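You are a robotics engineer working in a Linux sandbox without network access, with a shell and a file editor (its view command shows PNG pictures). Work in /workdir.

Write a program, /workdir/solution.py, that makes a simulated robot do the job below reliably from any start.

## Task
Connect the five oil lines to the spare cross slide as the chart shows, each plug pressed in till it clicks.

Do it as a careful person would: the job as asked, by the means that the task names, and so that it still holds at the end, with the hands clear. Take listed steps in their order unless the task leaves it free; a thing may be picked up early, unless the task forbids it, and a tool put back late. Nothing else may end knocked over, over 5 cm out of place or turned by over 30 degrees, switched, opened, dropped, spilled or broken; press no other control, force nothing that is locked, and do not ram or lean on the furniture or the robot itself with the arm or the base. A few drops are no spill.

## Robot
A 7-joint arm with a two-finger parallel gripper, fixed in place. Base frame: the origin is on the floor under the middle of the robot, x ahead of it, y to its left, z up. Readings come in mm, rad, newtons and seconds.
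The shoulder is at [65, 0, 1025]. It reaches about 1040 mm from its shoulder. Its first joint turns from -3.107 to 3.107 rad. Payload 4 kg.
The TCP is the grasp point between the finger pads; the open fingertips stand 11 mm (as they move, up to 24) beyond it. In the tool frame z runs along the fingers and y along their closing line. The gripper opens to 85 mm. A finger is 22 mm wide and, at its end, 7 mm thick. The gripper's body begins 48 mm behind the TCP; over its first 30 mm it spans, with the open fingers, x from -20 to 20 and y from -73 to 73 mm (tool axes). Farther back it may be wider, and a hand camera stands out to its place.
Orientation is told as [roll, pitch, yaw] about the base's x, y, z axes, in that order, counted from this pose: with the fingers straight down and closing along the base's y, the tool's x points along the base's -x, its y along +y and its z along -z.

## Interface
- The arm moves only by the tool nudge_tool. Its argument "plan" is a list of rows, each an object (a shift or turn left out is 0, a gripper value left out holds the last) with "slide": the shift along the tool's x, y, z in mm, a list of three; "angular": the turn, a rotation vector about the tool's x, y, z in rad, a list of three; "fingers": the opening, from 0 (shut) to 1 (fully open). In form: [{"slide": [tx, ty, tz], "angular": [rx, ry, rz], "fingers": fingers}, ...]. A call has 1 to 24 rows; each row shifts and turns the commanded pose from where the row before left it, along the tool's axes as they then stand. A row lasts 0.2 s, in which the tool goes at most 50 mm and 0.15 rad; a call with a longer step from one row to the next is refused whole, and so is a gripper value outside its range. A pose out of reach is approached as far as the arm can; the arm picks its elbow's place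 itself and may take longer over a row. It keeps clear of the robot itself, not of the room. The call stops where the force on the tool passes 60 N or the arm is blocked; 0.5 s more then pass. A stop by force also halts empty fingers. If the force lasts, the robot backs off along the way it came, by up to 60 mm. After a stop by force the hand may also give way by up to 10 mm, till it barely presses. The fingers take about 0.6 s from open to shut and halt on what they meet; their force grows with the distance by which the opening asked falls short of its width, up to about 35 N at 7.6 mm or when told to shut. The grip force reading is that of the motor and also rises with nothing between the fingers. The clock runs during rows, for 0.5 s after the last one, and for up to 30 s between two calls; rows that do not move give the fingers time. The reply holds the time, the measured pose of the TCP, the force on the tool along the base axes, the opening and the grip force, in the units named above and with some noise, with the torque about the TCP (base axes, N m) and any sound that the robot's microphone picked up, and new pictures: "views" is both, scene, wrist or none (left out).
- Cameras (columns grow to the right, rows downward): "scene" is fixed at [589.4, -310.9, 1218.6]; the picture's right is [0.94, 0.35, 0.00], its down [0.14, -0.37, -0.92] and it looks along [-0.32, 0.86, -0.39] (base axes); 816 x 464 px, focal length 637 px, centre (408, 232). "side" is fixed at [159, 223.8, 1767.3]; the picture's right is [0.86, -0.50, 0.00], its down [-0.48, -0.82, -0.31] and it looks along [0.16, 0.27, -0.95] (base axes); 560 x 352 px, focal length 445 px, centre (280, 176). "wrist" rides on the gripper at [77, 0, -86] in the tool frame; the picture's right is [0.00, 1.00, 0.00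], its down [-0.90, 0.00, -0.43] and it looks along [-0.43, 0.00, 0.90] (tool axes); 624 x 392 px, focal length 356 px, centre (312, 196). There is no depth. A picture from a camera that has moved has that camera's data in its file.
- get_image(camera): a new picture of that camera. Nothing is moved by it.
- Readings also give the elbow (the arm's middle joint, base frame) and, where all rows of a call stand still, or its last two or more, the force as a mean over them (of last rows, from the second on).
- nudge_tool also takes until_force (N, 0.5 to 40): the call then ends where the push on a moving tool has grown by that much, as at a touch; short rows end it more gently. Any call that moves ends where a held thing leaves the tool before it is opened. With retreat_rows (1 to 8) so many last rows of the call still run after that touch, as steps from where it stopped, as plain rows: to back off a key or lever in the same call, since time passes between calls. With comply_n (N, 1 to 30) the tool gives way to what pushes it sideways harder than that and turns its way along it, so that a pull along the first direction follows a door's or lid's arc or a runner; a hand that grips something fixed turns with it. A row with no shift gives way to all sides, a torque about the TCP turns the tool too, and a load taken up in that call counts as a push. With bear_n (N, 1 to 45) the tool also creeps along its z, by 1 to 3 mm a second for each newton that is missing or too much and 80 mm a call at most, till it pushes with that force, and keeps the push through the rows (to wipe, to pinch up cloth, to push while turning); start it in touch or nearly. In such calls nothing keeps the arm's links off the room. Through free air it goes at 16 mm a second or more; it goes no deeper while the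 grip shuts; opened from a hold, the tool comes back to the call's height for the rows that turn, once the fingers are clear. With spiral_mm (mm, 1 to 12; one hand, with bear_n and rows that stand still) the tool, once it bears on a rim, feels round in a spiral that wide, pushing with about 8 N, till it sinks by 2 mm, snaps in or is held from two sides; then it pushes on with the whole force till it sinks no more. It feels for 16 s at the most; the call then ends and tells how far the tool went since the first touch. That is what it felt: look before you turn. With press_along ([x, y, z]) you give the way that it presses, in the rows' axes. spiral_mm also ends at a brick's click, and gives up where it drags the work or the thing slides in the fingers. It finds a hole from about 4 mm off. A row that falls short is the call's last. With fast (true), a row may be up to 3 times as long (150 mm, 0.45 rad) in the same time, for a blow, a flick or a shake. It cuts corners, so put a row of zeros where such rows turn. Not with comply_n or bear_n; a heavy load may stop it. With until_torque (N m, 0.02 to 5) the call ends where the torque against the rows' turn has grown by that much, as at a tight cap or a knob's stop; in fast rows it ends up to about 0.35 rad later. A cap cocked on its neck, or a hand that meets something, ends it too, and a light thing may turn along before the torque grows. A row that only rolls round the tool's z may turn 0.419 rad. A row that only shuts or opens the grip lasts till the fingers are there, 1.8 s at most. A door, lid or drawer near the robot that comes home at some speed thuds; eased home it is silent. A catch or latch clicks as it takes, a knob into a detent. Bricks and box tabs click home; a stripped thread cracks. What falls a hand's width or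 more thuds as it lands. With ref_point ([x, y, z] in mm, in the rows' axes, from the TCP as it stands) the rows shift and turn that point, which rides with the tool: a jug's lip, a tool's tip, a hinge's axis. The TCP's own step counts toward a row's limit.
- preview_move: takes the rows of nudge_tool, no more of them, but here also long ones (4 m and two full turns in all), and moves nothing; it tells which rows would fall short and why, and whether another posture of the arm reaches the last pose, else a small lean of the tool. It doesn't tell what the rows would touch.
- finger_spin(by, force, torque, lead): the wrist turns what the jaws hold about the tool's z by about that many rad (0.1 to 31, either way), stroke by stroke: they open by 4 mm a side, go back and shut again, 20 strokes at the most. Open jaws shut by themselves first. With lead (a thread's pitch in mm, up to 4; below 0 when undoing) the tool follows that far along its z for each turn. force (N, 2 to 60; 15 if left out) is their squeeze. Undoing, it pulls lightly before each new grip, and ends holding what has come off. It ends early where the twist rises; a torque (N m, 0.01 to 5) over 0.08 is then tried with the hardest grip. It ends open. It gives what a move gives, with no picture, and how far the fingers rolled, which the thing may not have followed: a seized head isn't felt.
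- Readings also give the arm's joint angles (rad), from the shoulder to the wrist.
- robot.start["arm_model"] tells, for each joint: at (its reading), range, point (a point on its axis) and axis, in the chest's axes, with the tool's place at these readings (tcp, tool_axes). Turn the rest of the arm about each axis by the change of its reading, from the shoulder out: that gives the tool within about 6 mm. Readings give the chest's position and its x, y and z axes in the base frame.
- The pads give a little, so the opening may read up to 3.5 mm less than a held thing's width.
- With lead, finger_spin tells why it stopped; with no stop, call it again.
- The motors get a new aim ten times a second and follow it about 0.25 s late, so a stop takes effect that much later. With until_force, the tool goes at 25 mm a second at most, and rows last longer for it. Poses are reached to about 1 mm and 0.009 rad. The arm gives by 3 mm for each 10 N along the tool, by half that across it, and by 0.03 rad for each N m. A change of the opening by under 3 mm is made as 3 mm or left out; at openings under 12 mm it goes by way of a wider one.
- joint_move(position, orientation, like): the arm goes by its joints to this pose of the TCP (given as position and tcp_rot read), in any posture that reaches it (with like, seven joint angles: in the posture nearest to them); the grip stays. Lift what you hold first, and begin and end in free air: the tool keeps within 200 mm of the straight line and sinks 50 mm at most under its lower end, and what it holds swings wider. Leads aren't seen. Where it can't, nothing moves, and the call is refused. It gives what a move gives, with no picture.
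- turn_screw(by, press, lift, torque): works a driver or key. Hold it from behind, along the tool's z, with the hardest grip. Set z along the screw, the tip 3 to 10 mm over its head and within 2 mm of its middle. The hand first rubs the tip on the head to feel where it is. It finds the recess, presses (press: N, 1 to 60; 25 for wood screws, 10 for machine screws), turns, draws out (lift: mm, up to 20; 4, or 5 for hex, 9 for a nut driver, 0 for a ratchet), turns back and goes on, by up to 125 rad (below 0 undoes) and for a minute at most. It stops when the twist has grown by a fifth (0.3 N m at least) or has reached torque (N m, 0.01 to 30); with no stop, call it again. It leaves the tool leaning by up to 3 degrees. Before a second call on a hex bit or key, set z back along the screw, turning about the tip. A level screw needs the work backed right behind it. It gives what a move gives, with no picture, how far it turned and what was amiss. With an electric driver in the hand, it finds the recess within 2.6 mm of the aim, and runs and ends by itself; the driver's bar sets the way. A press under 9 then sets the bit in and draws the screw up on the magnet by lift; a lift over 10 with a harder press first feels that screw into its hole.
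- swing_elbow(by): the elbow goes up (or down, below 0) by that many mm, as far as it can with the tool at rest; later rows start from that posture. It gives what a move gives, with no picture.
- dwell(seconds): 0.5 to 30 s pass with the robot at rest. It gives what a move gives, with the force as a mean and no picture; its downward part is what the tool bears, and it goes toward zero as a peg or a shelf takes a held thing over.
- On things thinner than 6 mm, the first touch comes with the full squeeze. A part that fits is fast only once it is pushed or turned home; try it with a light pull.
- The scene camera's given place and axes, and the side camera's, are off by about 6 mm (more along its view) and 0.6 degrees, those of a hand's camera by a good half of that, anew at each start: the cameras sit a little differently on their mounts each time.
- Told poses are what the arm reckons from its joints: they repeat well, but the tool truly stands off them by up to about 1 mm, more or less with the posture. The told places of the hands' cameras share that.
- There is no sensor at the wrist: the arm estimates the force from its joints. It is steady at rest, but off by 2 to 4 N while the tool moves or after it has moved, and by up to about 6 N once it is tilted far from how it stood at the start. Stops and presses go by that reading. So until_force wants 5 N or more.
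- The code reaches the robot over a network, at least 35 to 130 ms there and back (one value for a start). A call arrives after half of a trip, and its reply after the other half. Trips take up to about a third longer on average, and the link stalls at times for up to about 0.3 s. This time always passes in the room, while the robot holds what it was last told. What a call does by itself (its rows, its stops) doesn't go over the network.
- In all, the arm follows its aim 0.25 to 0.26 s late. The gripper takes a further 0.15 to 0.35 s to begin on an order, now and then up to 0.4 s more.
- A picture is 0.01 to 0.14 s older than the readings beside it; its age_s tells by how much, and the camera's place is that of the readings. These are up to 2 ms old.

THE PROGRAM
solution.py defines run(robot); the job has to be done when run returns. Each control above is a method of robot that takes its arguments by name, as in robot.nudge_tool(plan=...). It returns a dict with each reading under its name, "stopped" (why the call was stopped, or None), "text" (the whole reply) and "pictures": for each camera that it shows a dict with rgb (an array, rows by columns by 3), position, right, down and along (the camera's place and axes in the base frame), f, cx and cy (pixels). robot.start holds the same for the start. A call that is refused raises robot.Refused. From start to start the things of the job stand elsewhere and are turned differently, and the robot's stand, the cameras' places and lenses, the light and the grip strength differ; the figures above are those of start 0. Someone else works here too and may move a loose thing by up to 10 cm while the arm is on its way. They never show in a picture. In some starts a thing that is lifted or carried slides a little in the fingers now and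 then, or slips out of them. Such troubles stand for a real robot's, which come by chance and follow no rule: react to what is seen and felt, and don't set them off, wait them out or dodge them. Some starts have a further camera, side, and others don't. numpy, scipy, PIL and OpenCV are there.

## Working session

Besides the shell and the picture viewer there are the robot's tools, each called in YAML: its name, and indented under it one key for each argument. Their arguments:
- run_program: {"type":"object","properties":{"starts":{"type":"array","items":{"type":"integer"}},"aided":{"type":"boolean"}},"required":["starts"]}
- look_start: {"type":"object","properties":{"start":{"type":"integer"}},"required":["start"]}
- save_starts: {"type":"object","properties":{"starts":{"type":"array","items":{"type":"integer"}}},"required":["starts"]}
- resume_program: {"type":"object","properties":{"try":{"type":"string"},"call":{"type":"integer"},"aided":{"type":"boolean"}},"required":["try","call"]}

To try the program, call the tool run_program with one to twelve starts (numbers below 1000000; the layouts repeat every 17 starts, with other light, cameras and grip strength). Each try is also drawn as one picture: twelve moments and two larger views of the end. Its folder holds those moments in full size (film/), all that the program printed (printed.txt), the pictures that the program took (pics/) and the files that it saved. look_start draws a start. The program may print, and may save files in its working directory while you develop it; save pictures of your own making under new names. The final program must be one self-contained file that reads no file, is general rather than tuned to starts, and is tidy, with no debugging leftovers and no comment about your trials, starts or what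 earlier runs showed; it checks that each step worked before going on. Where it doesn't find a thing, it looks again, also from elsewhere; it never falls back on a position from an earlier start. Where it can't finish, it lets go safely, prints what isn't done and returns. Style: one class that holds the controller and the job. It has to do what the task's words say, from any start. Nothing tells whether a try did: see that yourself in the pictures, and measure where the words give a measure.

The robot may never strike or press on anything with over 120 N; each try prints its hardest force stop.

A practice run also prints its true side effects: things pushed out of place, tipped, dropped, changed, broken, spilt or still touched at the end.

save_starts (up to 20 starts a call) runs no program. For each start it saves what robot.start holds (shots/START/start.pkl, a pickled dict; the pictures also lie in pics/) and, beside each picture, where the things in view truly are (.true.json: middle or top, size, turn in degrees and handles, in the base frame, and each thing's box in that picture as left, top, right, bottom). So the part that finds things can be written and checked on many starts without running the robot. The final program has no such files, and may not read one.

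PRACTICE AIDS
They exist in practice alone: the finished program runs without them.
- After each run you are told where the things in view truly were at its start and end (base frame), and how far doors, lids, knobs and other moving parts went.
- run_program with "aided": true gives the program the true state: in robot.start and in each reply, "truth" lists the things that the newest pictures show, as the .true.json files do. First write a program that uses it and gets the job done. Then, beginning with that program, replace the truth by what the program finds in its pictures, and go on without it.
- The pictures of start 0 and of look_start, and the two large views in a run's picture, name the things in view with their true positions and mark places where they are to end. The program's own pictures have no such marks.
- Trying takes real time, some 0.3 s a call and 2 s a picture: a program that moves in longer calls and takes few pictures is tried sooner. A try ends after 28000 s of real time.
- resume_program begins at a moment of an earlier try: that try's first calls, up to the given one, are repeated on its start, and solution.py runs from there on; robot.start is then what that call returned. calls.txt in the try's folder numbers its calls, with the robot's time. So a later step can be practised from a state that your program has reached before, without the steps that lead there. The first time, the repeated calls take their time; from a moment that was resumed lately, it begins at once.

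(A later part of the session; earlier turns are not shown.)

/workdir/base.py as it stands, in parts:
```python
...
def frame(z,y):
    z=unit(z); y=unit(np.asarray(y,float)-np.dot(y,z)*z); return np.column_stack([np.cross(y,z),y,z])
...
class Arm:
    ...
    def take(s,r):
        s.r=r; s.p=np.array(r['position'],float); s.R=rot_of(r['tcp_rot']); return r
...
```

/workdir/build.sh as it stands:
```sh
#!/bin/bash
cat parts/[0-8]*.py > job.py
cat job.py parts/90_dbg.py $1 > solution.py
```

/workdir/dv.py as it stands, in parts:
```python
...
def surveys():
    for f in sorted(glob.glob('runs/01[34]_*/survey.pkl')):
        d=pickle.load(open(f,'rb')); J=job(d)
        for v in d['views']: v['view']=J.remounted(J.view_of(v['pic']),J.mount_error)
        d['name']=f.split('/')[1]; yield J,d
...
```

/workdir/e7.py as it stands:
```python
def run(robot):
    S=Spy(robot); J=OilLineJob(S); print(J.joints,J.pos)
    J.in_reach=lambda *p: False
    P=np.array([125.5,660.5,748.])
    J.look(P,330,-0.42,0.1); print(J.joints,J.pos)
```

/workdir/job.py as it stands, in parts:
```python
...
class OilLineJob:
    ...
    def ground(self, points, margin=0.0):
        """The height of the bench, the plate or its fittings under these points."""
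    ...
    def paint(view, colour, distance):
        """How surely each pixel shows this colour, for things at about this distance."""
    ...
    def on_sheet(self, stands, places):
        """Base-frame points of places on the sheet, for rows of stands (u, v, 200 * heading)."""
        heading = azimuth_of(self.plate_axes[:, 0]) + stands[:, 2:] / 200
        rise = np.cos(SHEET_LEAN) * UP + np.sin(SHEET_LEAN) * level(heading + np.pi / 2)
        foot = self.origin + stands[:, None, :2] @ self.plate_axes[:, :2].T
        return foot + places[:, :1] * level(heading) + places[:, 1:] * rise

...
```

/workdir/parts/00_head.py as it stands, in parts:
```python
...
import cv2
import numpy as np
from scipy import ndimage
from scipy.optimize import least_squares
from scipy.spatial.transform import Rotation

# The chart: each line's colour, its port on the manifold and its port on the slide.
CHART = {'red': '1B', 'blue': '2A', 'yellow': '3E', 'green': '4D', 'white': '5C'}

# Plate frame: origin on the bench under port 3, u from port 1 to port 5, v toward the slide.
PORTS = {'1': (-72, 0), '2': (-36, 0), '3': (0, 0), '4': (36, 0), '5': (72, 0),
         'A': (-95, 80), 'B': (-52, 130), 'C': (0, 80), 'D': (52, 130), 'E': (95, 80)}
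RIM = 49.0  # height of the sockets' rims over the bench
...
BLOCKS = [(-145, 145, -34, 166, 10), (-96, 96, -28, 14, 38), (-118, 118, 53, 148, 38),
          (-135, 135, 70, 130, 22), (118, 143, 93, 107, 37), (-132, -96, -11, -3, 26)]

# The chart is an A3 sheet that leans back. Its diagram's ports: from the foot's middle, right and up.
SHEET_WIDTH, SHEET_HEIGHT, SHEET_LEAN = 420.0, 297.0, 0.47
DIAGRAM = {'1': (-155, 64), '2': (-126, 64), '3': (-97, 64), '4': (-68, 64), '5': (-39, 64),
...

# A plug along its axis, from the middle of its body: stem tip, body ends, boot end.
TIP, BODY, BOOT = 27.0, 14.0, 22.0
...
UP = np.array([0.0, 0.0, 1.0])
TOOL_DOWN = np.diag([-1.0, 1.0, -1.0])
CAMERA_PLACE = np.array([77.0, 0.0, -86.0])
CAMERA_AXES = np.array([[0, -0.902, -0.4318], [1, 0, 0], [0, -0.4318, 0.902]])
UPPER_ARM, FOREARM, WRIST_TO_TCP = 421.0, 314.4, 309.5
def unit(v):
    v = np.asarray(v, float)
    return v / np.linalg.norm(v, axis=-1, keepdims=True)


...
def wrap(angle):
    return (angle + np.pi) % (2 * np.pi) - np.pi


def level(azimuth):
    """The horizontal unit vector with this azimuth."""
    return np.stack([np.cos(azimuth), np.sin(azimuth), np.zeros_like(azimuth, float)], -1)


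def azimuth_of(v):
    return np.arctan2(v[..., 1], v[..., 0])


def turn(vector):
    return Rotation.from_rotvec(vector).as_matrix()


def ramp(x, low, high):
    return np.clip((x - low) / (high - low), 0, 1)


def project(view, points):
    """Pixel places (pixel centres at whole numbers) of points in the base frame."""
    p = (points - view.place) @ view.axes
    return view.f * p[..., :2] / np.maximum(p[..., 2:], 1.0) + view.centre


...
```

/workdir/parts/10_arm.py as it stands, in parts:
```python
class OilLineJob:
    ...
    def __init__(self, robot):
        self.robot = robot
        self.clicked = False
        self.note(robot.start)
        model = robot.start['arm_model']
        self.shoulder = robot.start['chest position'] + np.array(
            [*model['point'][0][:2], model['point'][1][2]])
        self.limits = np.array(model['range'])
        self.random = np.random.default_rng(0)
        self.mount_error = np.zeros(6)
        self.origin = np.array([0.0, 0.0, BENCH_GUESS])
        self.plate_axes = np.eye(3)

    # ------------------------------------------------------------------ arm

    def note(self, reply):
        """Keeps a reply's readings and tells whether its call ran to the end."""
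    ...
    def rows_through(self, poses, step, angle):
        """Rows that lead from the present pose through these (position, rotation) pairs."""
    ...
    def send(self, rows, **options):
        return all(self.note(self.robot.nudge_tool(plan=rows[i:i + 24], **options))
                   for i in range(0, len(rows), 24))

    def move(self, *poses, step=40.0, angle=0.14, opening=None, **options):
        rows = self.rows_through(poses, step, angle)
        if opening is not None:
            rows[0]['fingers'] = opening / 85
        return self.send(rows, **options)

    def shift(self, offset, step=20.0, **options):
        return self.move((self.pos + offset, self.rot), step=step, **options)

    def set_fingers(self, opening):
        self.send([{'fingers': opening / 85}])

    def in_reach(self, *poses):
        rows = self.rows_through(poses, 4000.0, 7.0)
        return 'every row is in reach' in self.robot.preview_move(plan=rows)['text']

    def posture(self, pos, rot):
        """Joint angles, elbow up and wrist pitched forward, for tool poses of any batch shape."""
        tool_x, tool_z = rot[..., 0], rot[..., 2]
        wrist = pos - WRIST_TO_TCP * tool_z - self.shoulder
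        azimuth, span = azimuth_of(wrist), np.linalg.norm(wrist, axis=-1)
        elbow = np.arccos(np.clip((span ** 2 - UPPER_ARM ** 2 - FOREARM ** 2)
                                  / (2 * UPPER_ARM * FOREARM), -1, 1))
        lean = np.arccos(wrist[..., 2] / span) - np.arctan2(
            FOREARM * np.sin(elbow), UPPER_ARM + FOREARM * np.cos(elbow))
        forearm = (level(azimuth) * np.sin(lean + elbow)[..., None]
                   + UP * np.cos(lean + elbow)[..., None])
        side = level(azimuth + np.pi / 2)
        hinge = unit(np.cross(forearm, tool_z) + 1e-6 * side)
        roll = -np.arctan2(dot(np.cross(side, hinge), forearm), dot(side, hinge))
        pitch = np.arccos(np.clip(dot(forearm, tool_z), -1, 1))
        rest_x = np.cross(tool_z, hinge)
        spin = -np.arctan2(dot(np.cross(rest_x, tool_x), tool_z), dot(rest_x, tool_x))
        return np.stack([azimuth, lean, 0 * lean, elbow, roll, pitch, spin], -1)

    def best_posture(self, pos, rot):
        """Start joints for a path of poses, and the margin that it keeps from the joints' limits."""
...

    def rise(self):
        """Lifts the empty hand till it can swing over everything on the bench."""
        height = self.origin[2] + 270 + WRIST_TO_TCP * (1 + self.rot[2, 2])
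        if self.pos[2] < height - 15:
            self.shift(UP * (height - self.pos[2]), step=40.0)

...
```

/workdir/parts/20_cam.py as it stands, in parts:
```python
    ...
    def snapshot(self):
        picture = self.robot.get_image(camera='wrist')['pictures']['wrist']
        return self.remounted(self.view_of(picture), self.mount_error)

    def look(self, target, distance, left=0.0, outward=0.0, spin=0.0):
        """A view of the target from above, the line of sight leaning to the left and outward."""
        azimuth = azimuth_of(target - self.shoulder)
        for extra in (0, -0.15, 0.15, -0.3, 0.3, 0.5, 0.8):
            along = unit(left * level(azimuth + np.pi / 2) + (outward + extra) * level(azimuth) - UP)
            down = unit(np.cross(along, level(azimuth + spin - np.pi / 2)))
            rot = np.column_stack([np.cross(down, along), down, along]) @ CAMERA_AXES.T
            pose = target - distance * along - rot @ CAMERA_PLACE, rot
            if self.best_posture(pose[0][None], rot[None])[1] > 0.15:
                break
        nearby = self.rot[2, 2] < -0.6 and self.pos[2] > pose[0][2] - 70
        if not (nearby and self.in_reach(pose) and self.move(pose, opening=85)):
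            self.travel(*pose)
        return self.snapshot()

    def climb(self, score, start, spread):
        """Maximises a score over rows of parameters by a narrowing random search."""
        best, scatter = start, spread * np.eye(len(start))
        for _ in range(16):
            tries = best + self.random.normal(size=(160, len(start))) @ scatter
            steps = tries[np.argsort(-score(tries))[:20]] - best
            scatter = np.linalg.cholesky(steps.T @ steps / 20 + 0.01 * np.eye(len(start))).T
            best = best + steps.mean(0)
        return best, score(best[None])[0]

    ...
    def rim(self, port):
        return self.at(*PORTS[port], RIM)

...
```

```bash
cd /workdir && python3 - <<'EOF'
s=open('parts/00_head.py').read()
old=s[s.index("SHEET_WIDTH,"):s.index("# A plug along")]
s=s.replace(old,'''SHEET_WIDTH, SHEET_HEIGHT, SHEET_LEAN = 420.0, 305.0, np.radians(30)
DIAGRAM = {port: (0.9 * u - 84, 1.115 * v + 68) for port, (u, v) in PORTS.items()}

''')
s=s.replace('''# The chart: each line's colour, its port on the manifold and its port on the slide.
CHART = {'red': '1B', 'blue': '2A', 'yellow': '3E', 'green': '4D', 'white': '5C'}

''','''COLOURS = ('red', 'blue', 'yellow', 'green', 'white')
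LINE_LENGTH = 290.0

''')
s=s.replace("# The chart is an A3 sheet that leans back. Its diagram's ports: from the foot's middle, right and up.","# The chart's sheet leans back. Its diagram's ports count from the foot's middle, right and up.")
s+='''def hand_boxes(opening):
    """The hand as boxes in the tool frame, mirrored in y: lower and upper corners. The first is the
    space between the pads, the next two are the fingers, and the others include a margin."""
    w = opening / 2
    return np.array([
        [(-11, -w, -14), (11, w, 24.3)], [(-11, w, -14), (11, w + 7, 24.3)], [(-8, w, -17), (8, w + 14.5, 17.5)],
        [(-18, w, -42), (18, w + 35, -15)], [(-23, -9, -108), (23, 71, -36)], [(-55, -9, -125), (-24, 19, -82)],
        [(30, -9, -121), (103, 17, -81)], [(-42, -9, -160), (42, 42, -100)], [(-48, -9, -166), (82, 49, -139)],
        [(-50, -9, -350), (50, 50, -160)]], np.float32)


def box_distances(boxes, pos, rot, points):
    """For each tool pose and hand box, the distance of the nearest point; negative inside."""
    result = np.full((len(pos), len(boxes)), 99.0)
    for i in range(len(pos)):
        p = ((points - pos[i]) @ rot[i]).astype(np.float32)
        p[:, 1] = abs(p[:, 1])
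        p = p[(abs(p[:, 0] - 25) < 95) & (p[:, 1] < 85) & (p[:, 2] < 40), None]
        if len(p):
            out = np.maximum(boxes[:, 0] - p, p - boxes[:, 1])
            result[i] = (np.linalg.norm(np.maximum(out, 0), axis=-1) + np.minimum(out.max(-1), 0)).min(0)
    return result


def plug_frames(angles):
    """A plug's axes (stem, left, up) from rows of heading, dip and roll."""
    return Rotation.from_euler('ZYX', angles).as_matrix()


def make_grasp(tilt, flip, depth=6.5):
    """The tool's place and axes in a plug's frame. The fingers stand at the tilt to the stem, with the
    camera on the stem's side or (flip -1) the line's, and their tips reach by depth past the axis."""
    sin, cos = np.sin(tilt), np.cos(tilt)
    x, z = np.array([sin, 0, cos]), np.array([cos, 0, -sin])
    contact = (min(depth * sin / cos, (22 - depth * cos) / sin) - depth * cos / sin) / 2
    corner = np.array([-max(contact, 22 * sin - 12.5), 0, -depth])
    return SimpleNamespace(tilt=tilt, flip=flip, place=corner + 11 * x - 24.3 * z,
                           axes=np.column_stack([flip * x, [0, -flip, 0], z]))


def tool_poses(grasp, centres, angles):
    """The tool's positions and rotations that put a grasped plug at these centres and angles."""
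    frames = plug_frames(angles)
    return centres + frames @ grasp.place, frames @ grasp.axes


'''
open('parts/00_head.py','w').write(s)
s=open('parts/10_arm.py').read()
s=s.replace("        self.plate_axes = np.eye(3)\n","        self.plate_axes = np.eye(3)\n        self.chart_stand = None\n        self.lines = None\n        self.seated = set()\n")
old=s[s.index("    def in_reach"):s.index("    def posture")]
s=s.replace(old,'''    def in_reach(self, *poses):
        rows = self.rows_through(poses, 4000.0, 7.0)
        return 'every row is in reach' in self.robot.preview_move(plan=rows)['text']

    def glide(self, pos, rot, **options):
        """Goes straight to a pose if the whole way is in reach and clear; tells whether it did."""
        share = np.linspace(0, 1, 13)[1:, None]
        way = (self.pos + share * (pos - self.pos),
               self.rot @ turn(share * Rotation.from_matrix(self.rot.T @ rot).as_rotvec()))
        return (self.best_posture(*way)[1] > 0.08 and self.hazard(*way, 85).max() < 0.5
                and self.in_reach(*zip(*way)) and self.move((pos, rot), **options))

''')
old=s[s.index("    def rise"):]
s=s.replace(old,'''    def safe_height(self, rot):
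        """The height of the TCP from which the hand can swing over everything on the bench."""
        return self.origin[2] + 270 + WRIST_TO_TCP * (1 + rot[2, 2])

    def rise(self):
        if self.pos[2] < self.safe_height(self.rot) - 15:
            self.shift(UP * (self.safe_height(self.rot) - self.pos[2]), step=35.0)

    def swing_to(self, pos, rot, joints):
        """Goes by the joints to a pose high over the bench; tells whether it got there."""
        angles = Rotation.from_matrix(rot @ TOOL_DOWN).as_euler('xyz')
        try:
            return self.note(self.robot.joint_move(
                position=pos.tolist(), orientation=angles.tolist(), like=joints.tolist()))
        except self.robot.Refused:
            return False

    def go_home(self):
        """Brings the hand upright in front of the robot, away from its mast."""
        self.rise()
        if self.joints[0] > MAST_AZIMUTH:
            back = turn(-0.5 * UP)
            self.glide(self.shoulder + back @ (self.pos - self.shoulder), back @ self.rot)
        azimuth = min(azimuth_of(self.pos - self.shoulder), 1.1)
        home = self.shoulder + 430 * level(azimuth) + 60 * UP
        upright = turn(UP * (azimuth + np.pi)) @ TOOL_DOWN
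        return self.swing_to(home, upright, self.posture(home, upright)) or self.glide(home, upright)

    def travel(self, pos, rot, joints=None):
        """Takes the empty hand to a pose from above, in a posture near the given joints."""
        over = np.array([*pos[:2], max(pos[2], self.safe_height(rot))])
        if joints is None:
            joints = self.best_posture(over[None], rot[None])[0]
        self.rise()
        arrived = self.swing_to(over, rot, joints) or (
            self.go_home() and (self.swing_to(over, rot, joints) or self.glide(over, rot)))
        return arrived and self.move((pos, rot), step=35.0)

''')
open('parts/10_arm.py','w').write(s)
s=open('parts/00_head.py').read()
s=s.replace("309.5\n","309.5\nMAST_AZIMUTH = 1.5  # beyond it the upper arm comes near the robot's mast\n")
open('parts/00_head.py','w').write(s)
s=open('parts/20_cam.py').read()
old=s[s.index("    def look"):s.index("    def climb")]
s=s.replace(old,'''    def look(self, target, distance, left=0.0, outward=0.0, spin=0.0):
        """A view of the target from above. The line of sight leans to the left and outward by these
        slopes, or by the nearest ones that the arm can take."""
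        azimuth = azimuth_of(target - self.shoulder)
        change = np.mgrid[-0.6:0.61:0.1, -0.6:0.81:0.1].reshape(2, -1).T
        slopes = change + (left, outward)
        along = unit(slopes @ level(azimuth + np.array([np.pi / 2, 0])) - UP)
        down = unit(np.cross(along, level(azimuth + spin - np.pi / 2)))
        rot = np.stack([np.cross(down, along), down, along], -1) @ CAMERA_AXES.T
        pos = target - distance * along - rot @ CAMERA_PLACE
        pos -= along * (np.maximum(self.origin[2] + 40 + 185 * bool(self.seated) - pos[:, 2], 0) / -along[:, 2])[:, None]
        joints = self.posture(pos, rot)
        strain = (np.maximum(joints[:, 0] - MAST_AZIMUTH, 0) * 4 + 3 * (abs(joints[:, 3] - 1.35) > 1)
                  + self.hazard(pos, rot, 85))
        best = np.argmin(strain + np.linalg.norm(change, axis=1))
        if not self.glide(pos[best], rot[best], opening=85):
            self.travel(pos[best], rot[best])
            self.set_fingers(85)
        return self.snapshot()

''')
open('parts/20_cam.py','w').write(s)
s=open('parts/10_arm.py').read()
s=s.replace("        self.send([{'fingers': opening / 85}])","        if abs(self.reply['opening'] - opening) > 1:\n            self.send([{'fingers': opening / 85}])")
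open('parts/10_arm.py','w').write(s)
EOF
cat > parts/40_plan.py <<'EOF'
    # ------------------------------------------------------------ obstacles

    def fixed_points(self):
        """Points along the edges of the blocks, the sockets and the seated plugs."""
        points = []
        for u0, u1, v0, v1, top in BLOCKS:
            corners = np.array([(u0, v0, top), (u1, v0, top), (u1, v1, top), (u0, v1, top), (u0, v0, top)])
            points += [np.linspace(a, b, int(abs(b - a).max() / 5) + 2) for a, b in zip(corners, corners[1:])]
        ring = level(np.arange(8) * np.pi / 4)
        for port, place in PORTS.items():
            rings = [(10, 0)] + [(9.3, 9), (9.3, 18), (9.3, 28), (3, 36)] * (port in self.seated)
            points += [(*place, RIM + height) + radius * ring for radius, height in rings]
        return self.origin + np.concatenate(points) @ self.plate_axes.T

    def arch_points(self):
        """Points along the arches in which the finished lines stand, and up from other seated plugs."""
        t = np.linspace(0, 1, 30)[:, None]
        points = [np.zeros((0, 3))]
        for ports in (self.lines or {}).values():
            ends = [self.rim(port) + (BODY + BOOT) * UP for port in ports if port in self.seated]
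            if len(ends) == 2:
                points.append(ends[0] + (ends[1] - ends[0]) * t * t * (3 - 2 * t) + 460 * t * (1 - t) * UP)
            elif ends:
                points.append(ends[0] + 50 * t[::4] * UP)
        return np.concatenate(points)

    def loose_points(self, views, near):
        """For each colour, the points round a place that show this colour in all the views."""
        steps, heights = np.arange(-110, 111, 2.0), np.arange(2, 110, 2.0)
        points = np.stack(np.meshgrid(near[0] + steps, near[1] + steps, self.origin[2] + heights), -1)
        points = points.reshape(len(steps), -1, 3).astype(np.float32)
        shown = np.full(points.shape[:2], 255, np.uint8)
        for view in views:
            distance = np.linalg.norm(near - view.place)
            labels = sum((self.paint(view, colour, distance) > 0.4).astype(np.uint8) << i
                         for i, colour in enumerate(COLOURS))
            shown &= cv2.remap(labels, project(view, points).astype(np.float32), None, cv2.INTER_NEAREST)
        clouds = {colour: points[shown >> i & 1 > 0] for i, colour in enumerate(COLOURS)}
        return {colour: cloud[cloud[:, 2] > self.ground(cloud, 3) + 1] for colour, cloud in clouds.items()}

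    def hazard(self, pos, rot, opening, loose=()):
        """For each tool pose, the risk of meeting something: 0 if clear, 1 if brushing, 10 if blocked."""
        boxes = hand_boxes(opening)
        corners = np.array([corner for low, high in boxes[1:] for corner in product(*zip(low, high))])
        corners = pos[:, None] + np.concatenate([corners, corners * [1, -1, 1]]) @ np.swapaxes(rot, 1, 2)
        room = np.minimum((corners[..., 2] - self.ground(corners)).min(1),
                          box_distances(boxes[1:], pos, rot, self.fixed_points()).min(1))
        if self.chart_stand is not None:
            foot, right, top = self.on_sheet(self.chart_stand[None], np.array([[0, 0], [1, 0], [0, 1]]))[0]
            across, behind = right - foot, np.cross(right - foot, foot - top)
            outside = np.max([abs((corners - foot) @ across) - SHEET_WIDTH / 2, -(corners - foot) @ behind,
                              corners[..., 2] - foot[2] - SHEET_HEIGHT * np.cos(SHEET_LEAN)], 0)
            room = np.minimum(room, outside.min(1) - 12)
        risk = 10 * (room < 0.5) + np.exp(-np.maximum(room, 0) / 1.5)
        near = box_distances(boxes, pos, rot, self.arch_points())
        risk += 2 * ramp(near[:, :3].min(1), 12, 0) + 2 * ramp(near[:, 3:].min(1), 10, -25)
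        if len(loose):
            near = box_distances(boxes, pos, rot, loose)
            risk += (2.5 * np.exp(-np.maximum(near[:, :3].min(1), -1) / 1.5)
                     + 1.5 * ramp(near[:, 3:].min(1), 3, -15))
        return risk

    # ------------------------------------------------------------- planning

    def pick_options(self, plug, loose):
        """The best way to take the plug for each tilt and flip of the hand."""
        axis = np.clip((loose - plug.centre) @ plug.stem, -BOOT - 20, TIP)
        loose = loose[np.linalg.norm(loose - plug.centre - axis[:, None] * plug.stem, axis=1)
                      > np.where(abs(axis) < BODY + 4, 12.5, 7)]
        loose = loose[np.argsort(np.linalg.norm(loose - plug.centre, axis=1))[::1 + len(loose) // 900]]
        heading, dip = azimuth_of(plug.stem), -np.arcsin(plug.stem[2])
        rolls = [0] if plug.lying else [0, -0.5, 0.5] + [-1, 1, -1.6, 1.6, -2.3, 2.3, 3.1] * (dip > 0.8)
        options = []
        for tilt, flip in product(np.radians([35, 45, 55, 65, 75, 85]), (1, -1)):
            ways = []
            for roll, depth, (opening, aside) in product(
                    rolls, (6.3, 4.0), ((33, 0), (25, 0), (29, -3.2), (29, 3.2))):
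                grasp = make_grasp(tilt, flip, depth)
                angles = np.array([heading, dip, roll])
                pos, rot = tool_poses(grasp, plug.centre, angles)
                approach = pos + aside * rot[:, 1] - np.array([[0], [40], [100]]) * rot[:, 2]
                risk = (self.hazard(approach, np.array([rot] * 3), opening, loose).max()
                        + 1.5 * np.exp((abs(aside) + 9.25 - opening / 2) / 2) + 0.5 * (6.3 - depth) + 0.3 * abs(roll))
                ways.append(SimpleNamespace(**vars(grasp), angles=angles, pos=approach[0], rot=rot,
                                            opening=opening, risk=risk))
                if risk < 0.45:
                    break
            options.append(min(ways, key=lambda way: way.risk))
        return [option for option in options if option.risk < 10]

    def entry_options(self, grasp, port):
        """For each heading from which the hand could press the plug into the port: (risk, heading)."""
        headings = azimuth_of(self.plate_axes[:, 0]) + np.radians(np.arange(0, 360, 15))
        risks = []
        for out, height in ((0, 0), (0, 20), (35, 25), (70, 30), (70, 110)):
            centres = self.rim(port) + (BODY + height) * UP + out * level(headings)
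            poses = tool_poses(grasp, centres, np.c_[headings, np.tile([np.pi / 2, 0], (len(headings), 1))])
            elbow = self.posture(*poses)[:, 3]
            risks.append(self.hazard(*poses, 24) + 10 * (abs(elbow - 1.35) > 1.13))
        return [(risk, heading) for risk, heading in zip(np.max(risks, 0), headings) if risk < 10]

    @staticmethod
    def path_along(route, start_angles, end_angles):
        """Plug centres and angles along a route. Its rows: centre, share of the turn, share of the dip."""
        route = np.array(route, float)
        angles = start_angles + (end_angles - start_angles) * route[:, [3, 4, 4]]
        nodes = np.c_[route[:, :3], angles]
        lengths = np.maximum(np.linalg.norm(np.diff(nodes[:, :3], axis=0), axis=1) / 70,
                             np.linalg.norm(np.diff(angles, axis=0), axis=1) / 0.35)
        counts = 1 + (lengths * min(1, (22 - len(nodes)) / lengths.sum())).astype(int)
        path = np.concatenate([np.linspace(a, b, n + 1)[1:] for a, b, n in zip(nodes, nodes[1:], counts)])
        return path[:, :3], path[:, 3:]

    def plans(self, plugs, loose, goals, anchor=None):
        """Ways to take one of the plugs to a goal, safest first. For a grasp, goals gives the choices
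        as (risk, final angles, routes); anchor is the port that holds the line's other end."""
        choices = [(grasp.risk + risk + 0.4 * abs(grasp.tilt - 0.85) + 0.2 * (grasp.flip < 0),
                    plug, grasp, angles, routes)
                   for plug in plugs for grasp in self.pick_options(plug, loose)
                   for risk, angles, routes in goals(plug, grasp)]
        drafts = []
        for risk, plug, grasp, end, routes in sorted(choices, key=lambda choice: choice[0])[:40]:
            yaw = wrap(end[0] - grasp.angles[0])
            for route, yaw in product(routes, [yaw] + [yaw - 2 * np.pi * np.sign(yaw)] * (abs(yaw) > 2)):
                centres, angles = self.path_along([(*plug.centre, 0, 0), *route], grasp.angles,
                                                  np.array([grasp.angles[0] + yaw, *end[1:]]))
                pos, rot = tool_poses(grasp, centres, angles)
                joints, margin = self.best_posture(np.r_[[grasp.pos], pos], np.r_[[grasp.rot], rot])
                stems = plug_frames(angles)[..., 0]
                cost = (risk + 3 * ramp(margin, 0.3, -0.2) + 0.15 * abs(yaw)
                        + np.linalg.norm(np.diff(centres, axis=0), axis=1).sum() / 600)
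                if anchor:
                    span = np.linalg.norm(centres - 55 * stems - self.rim(anchor) - 70 * UP, axis=1)
                    cost += 10 * ramp(span.max(), LINE_LENGTH - 110, LINE_LENGTH - 55)
                if margin > -0.3:
                    drafts.append(SimpleNamespace(plug=plug, grasp=grasp, centres=centres, angles=angles,
                                                  pos=pos, rot=rot, stems=stems, joints=joints, cost=cost))
        plans = []
        for plan in sorted(drafts, key=lambda draft: draft.cost)[:250]:
            if len(plans) > 5 and plan.cost > plans[5].cost:
                break
            tips = (plan.centres + TIP * plan.stems)[1:-1]
            arches = np.linalg.norm(tips[:, None] - self.arch_points(), axis=2).min(initial=99)
            plan.cost += (0.7 * self.hazard(plan.pos[1:], plan.rot[1:], 19).max() + ramp(arches, 25, 5)
                          + 5 * (tips[:, 2] < self.ground(tips, 12) + 6).any())
            plans = sorted(plans + [plan], key=lambda plan: plan.cost)
        return [plan for plan in plans if plan.cost < 12]

EOF
sed -i 's/^from scipy import ndimage$//' parts/00_head.py; python3 - <<'EOF'
s=open('/workdir/parts/00_head.py').read().replace("import numpy as np\n\nfrom scipy","import numpy as np\nfrom scipy"); open('/workdir/parts/00_head.py','w').write(s)
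EOF
echo "CHART={'red': '1B', 'blue': '2A', 'yellow': '3E', 'green': '4D', 'white': '5C'}" >> dv.py
cat > t11.py <<'EOF'
from dv import *
for J,d in surveys():
    if d['name'][9:] not in ('0','22','19'): continue
    J.lines=CHART; J.chart_stand=np.array([0,230,0.]); print(d['name'])
    for port in 'E3D45CA21B':
        t=time.time(); s=''
        for flip in (1,-1):
            for tilt in (35,45,55,65,75,85):
                o=J.entry_options(make_grasp(np.radians(tilt),flip),port)
                ok=[h for r,h in o if r<0.6]
                best=min(o,default=(99,0))
                s+=f" {len(ok)}@{np.degrees(wrap(best[1]+np.pi/4)):.0f}" if ok else f" ({best[0]:.1f})"
            s+=' |'
        print(port,s,f'{time.time()-t:.1f}s'); J.seated.add(port)
EOF
./build.sh e7.py; python3 t11.py
```

```text
013_start0
E  13@0 13@0 9@0 7@0 (99.0) (99.0) | 13@0 13@0 13@0 11@0 5@-75 3@-30 | 0.2s
3  14@-180 12@-180 10@-180 9@-135 (99.0) (99.0) | 14@-180 12@-180 10@-180 10@-180 8@-165 2@-120 | 0.3s
D  2@-165 2@-165 (99.0) (99.0) (99.0) (99.0) | 2@-165 2@-165 2@-165 2@-165 (99.0) (99.0) | 0.3s
4  5@-45 5@-45 5@-45 3@-45 (99.0) (99.0) | 5@-75 5@-45 5@-45 3@-45 3@-30 (99.0) | 0.3s
5  6@-45 5@0 5@0 6@0 (99.0) (99.0) | 6@-45 5@0 5@0 6@0 4@-30 5@-60 | 0.3s
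C  1@-165 1@-165 1@-165 1@-165 (99.0) (99.0) | 1@-165 1@-165 1@-165 2@-165 (99.0) (99.0) | 0.4s
A  6@-135 6@-135 6@-135 5@-135 (99.0) (99.0) | 6@-135 6@-135 6@-135 5@-135 5@-150 2@-150 | 0.3s
2  6@-135 7@-135 5@-135 5@-135 (99.0) (99.0) | 6@-135 7@-135 5@-135 5@-135 5@-165 2@-120 | 0.4s
1  6@-135 6@-135 6@-135 5@-135 (99.0) (99.0) | 6@-135 6@-135 6@-135 5@-135 5@-165 4@-150 | 0.4s
B  (1.9) (2.6) (99.0) (99.0) (99.0) (99.0) | (1.9) (2.6) (99.0) (99.0) (99.0) (99.0) | 0.4s
014_start19
E  13@180 12@180 7@-90 6@-90 (99.0) (99.0) | 13@180 12@180 11@180 11@180 5@-75 2@-30 | 0.2s
3  15@180 13@180 12@180 10@-135 (99.0) (99.0) | 15@180 13@180 12@180 11@180 9@-165 2@-75 | 0.3s
D  3@180 3@180 (99.0) (99.0) (99.0) (99.0) | 3@180 3@180 3@180 3@180 (99.0) (99.0) | 0.3s
4  5@-45 7@-45 6@-45 5@-45 (99.0) (99.0) | 5@-75 7@-45 6@-45 5@-45 5@-75 2@-75 | 0.3s
5  6@-45 7@-0 5@-45 5@-45 (99.0) (99.0) | 6@-45 7@-0 5@-45 5@-45 5@-75 5@-75 | 0.3s
C  3@180 2@180 2@180 1@-165 (99.0) (99.0) | 3@180 2@180 2@180 3@180 (99.0) (99.0) | 0.4s
A  8@180 8@180 8@180 5@-135 (99.0) (99.0) | 8@180 8@180 8@180 5@-135 5@-165 3@-165 | 0.3s
2  6@-135 5@-135 5@-135 4@-135 (99.0) (99.0) | 6@-135 5@-135 5@-135 4@-135 3@-165 1@-120 | 0.4s
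1  6@-135 5@-135 5@180 6@180 (99.0) (99.0) | 6@-135 5@-135 5@180 6@180 5@-165 5@-165 | 0.4s
B  (1.8) (2.6) (99.0) (99.0) (99.0) (99.0) | (1.8) (2.6) (99.0) (99.0) (99.0) (99.0) | 0.4s
014_start22
E  17@0 14@0 7@0 6@0 (99.0) (99.0) | 17@0 14@0 13@0 12@0 6@15 5@15 | 0.2s
3  15@90 13@90 8@-180 7@-135 (99.0) (99.0) | 15@90 13@90 10@135 9@-180 8@-165 1@-120 | 0.3s
D  6@-180 5@-180 2@165 1@15 (99.0) (99.0) | 6@-180 5@-180 5@-180 5@-180 1@15 (99.0) | 0.3s
4  3@-45 4@-45 3@-30 3@-45 (99.0) (99.0) | 3@-15 4@-45 3@-30 3@-45 3@-30 (99.0) | 0.3s
5  4@-45 4@0 4@0 5@0 (99.0) (99.0) | 4@-45 4@0 4@0 5@0 5@-30 5@-30 | 0.3s
C  5@135 4@-180 3@-180 1@-165 (99.0) (99.0) | 5@135 4@-180 3@-180 4@-180 (99.0) (99.0) | 0.4s
A  9@-180 7@-180 6@-180 6@-180 (99.0) (99.0) | 9@-180 7@-180 6@-180 6@-180 6@-165 3@-165 | 0.3s
2  5@-135 5@-135 5@-135 4@-135 (99.0) (99.0) | 5@-135 5@-135 5@-135 4@-135 4@-165 1@-120 | 0.4s
1  5@-135 5@-135 5@-180 6@-180 (99.0) (99.0) | 5@-135 5@-135 5@-180 6@-180 6@-165 5@-165 | 0.4s
B  (0.8) (1.4) (2.6) (99.0) (99.0) (99.0) | 1@45 (1.4) (1.6) (99.0) (99.0) (99.0) | 0.4s
```

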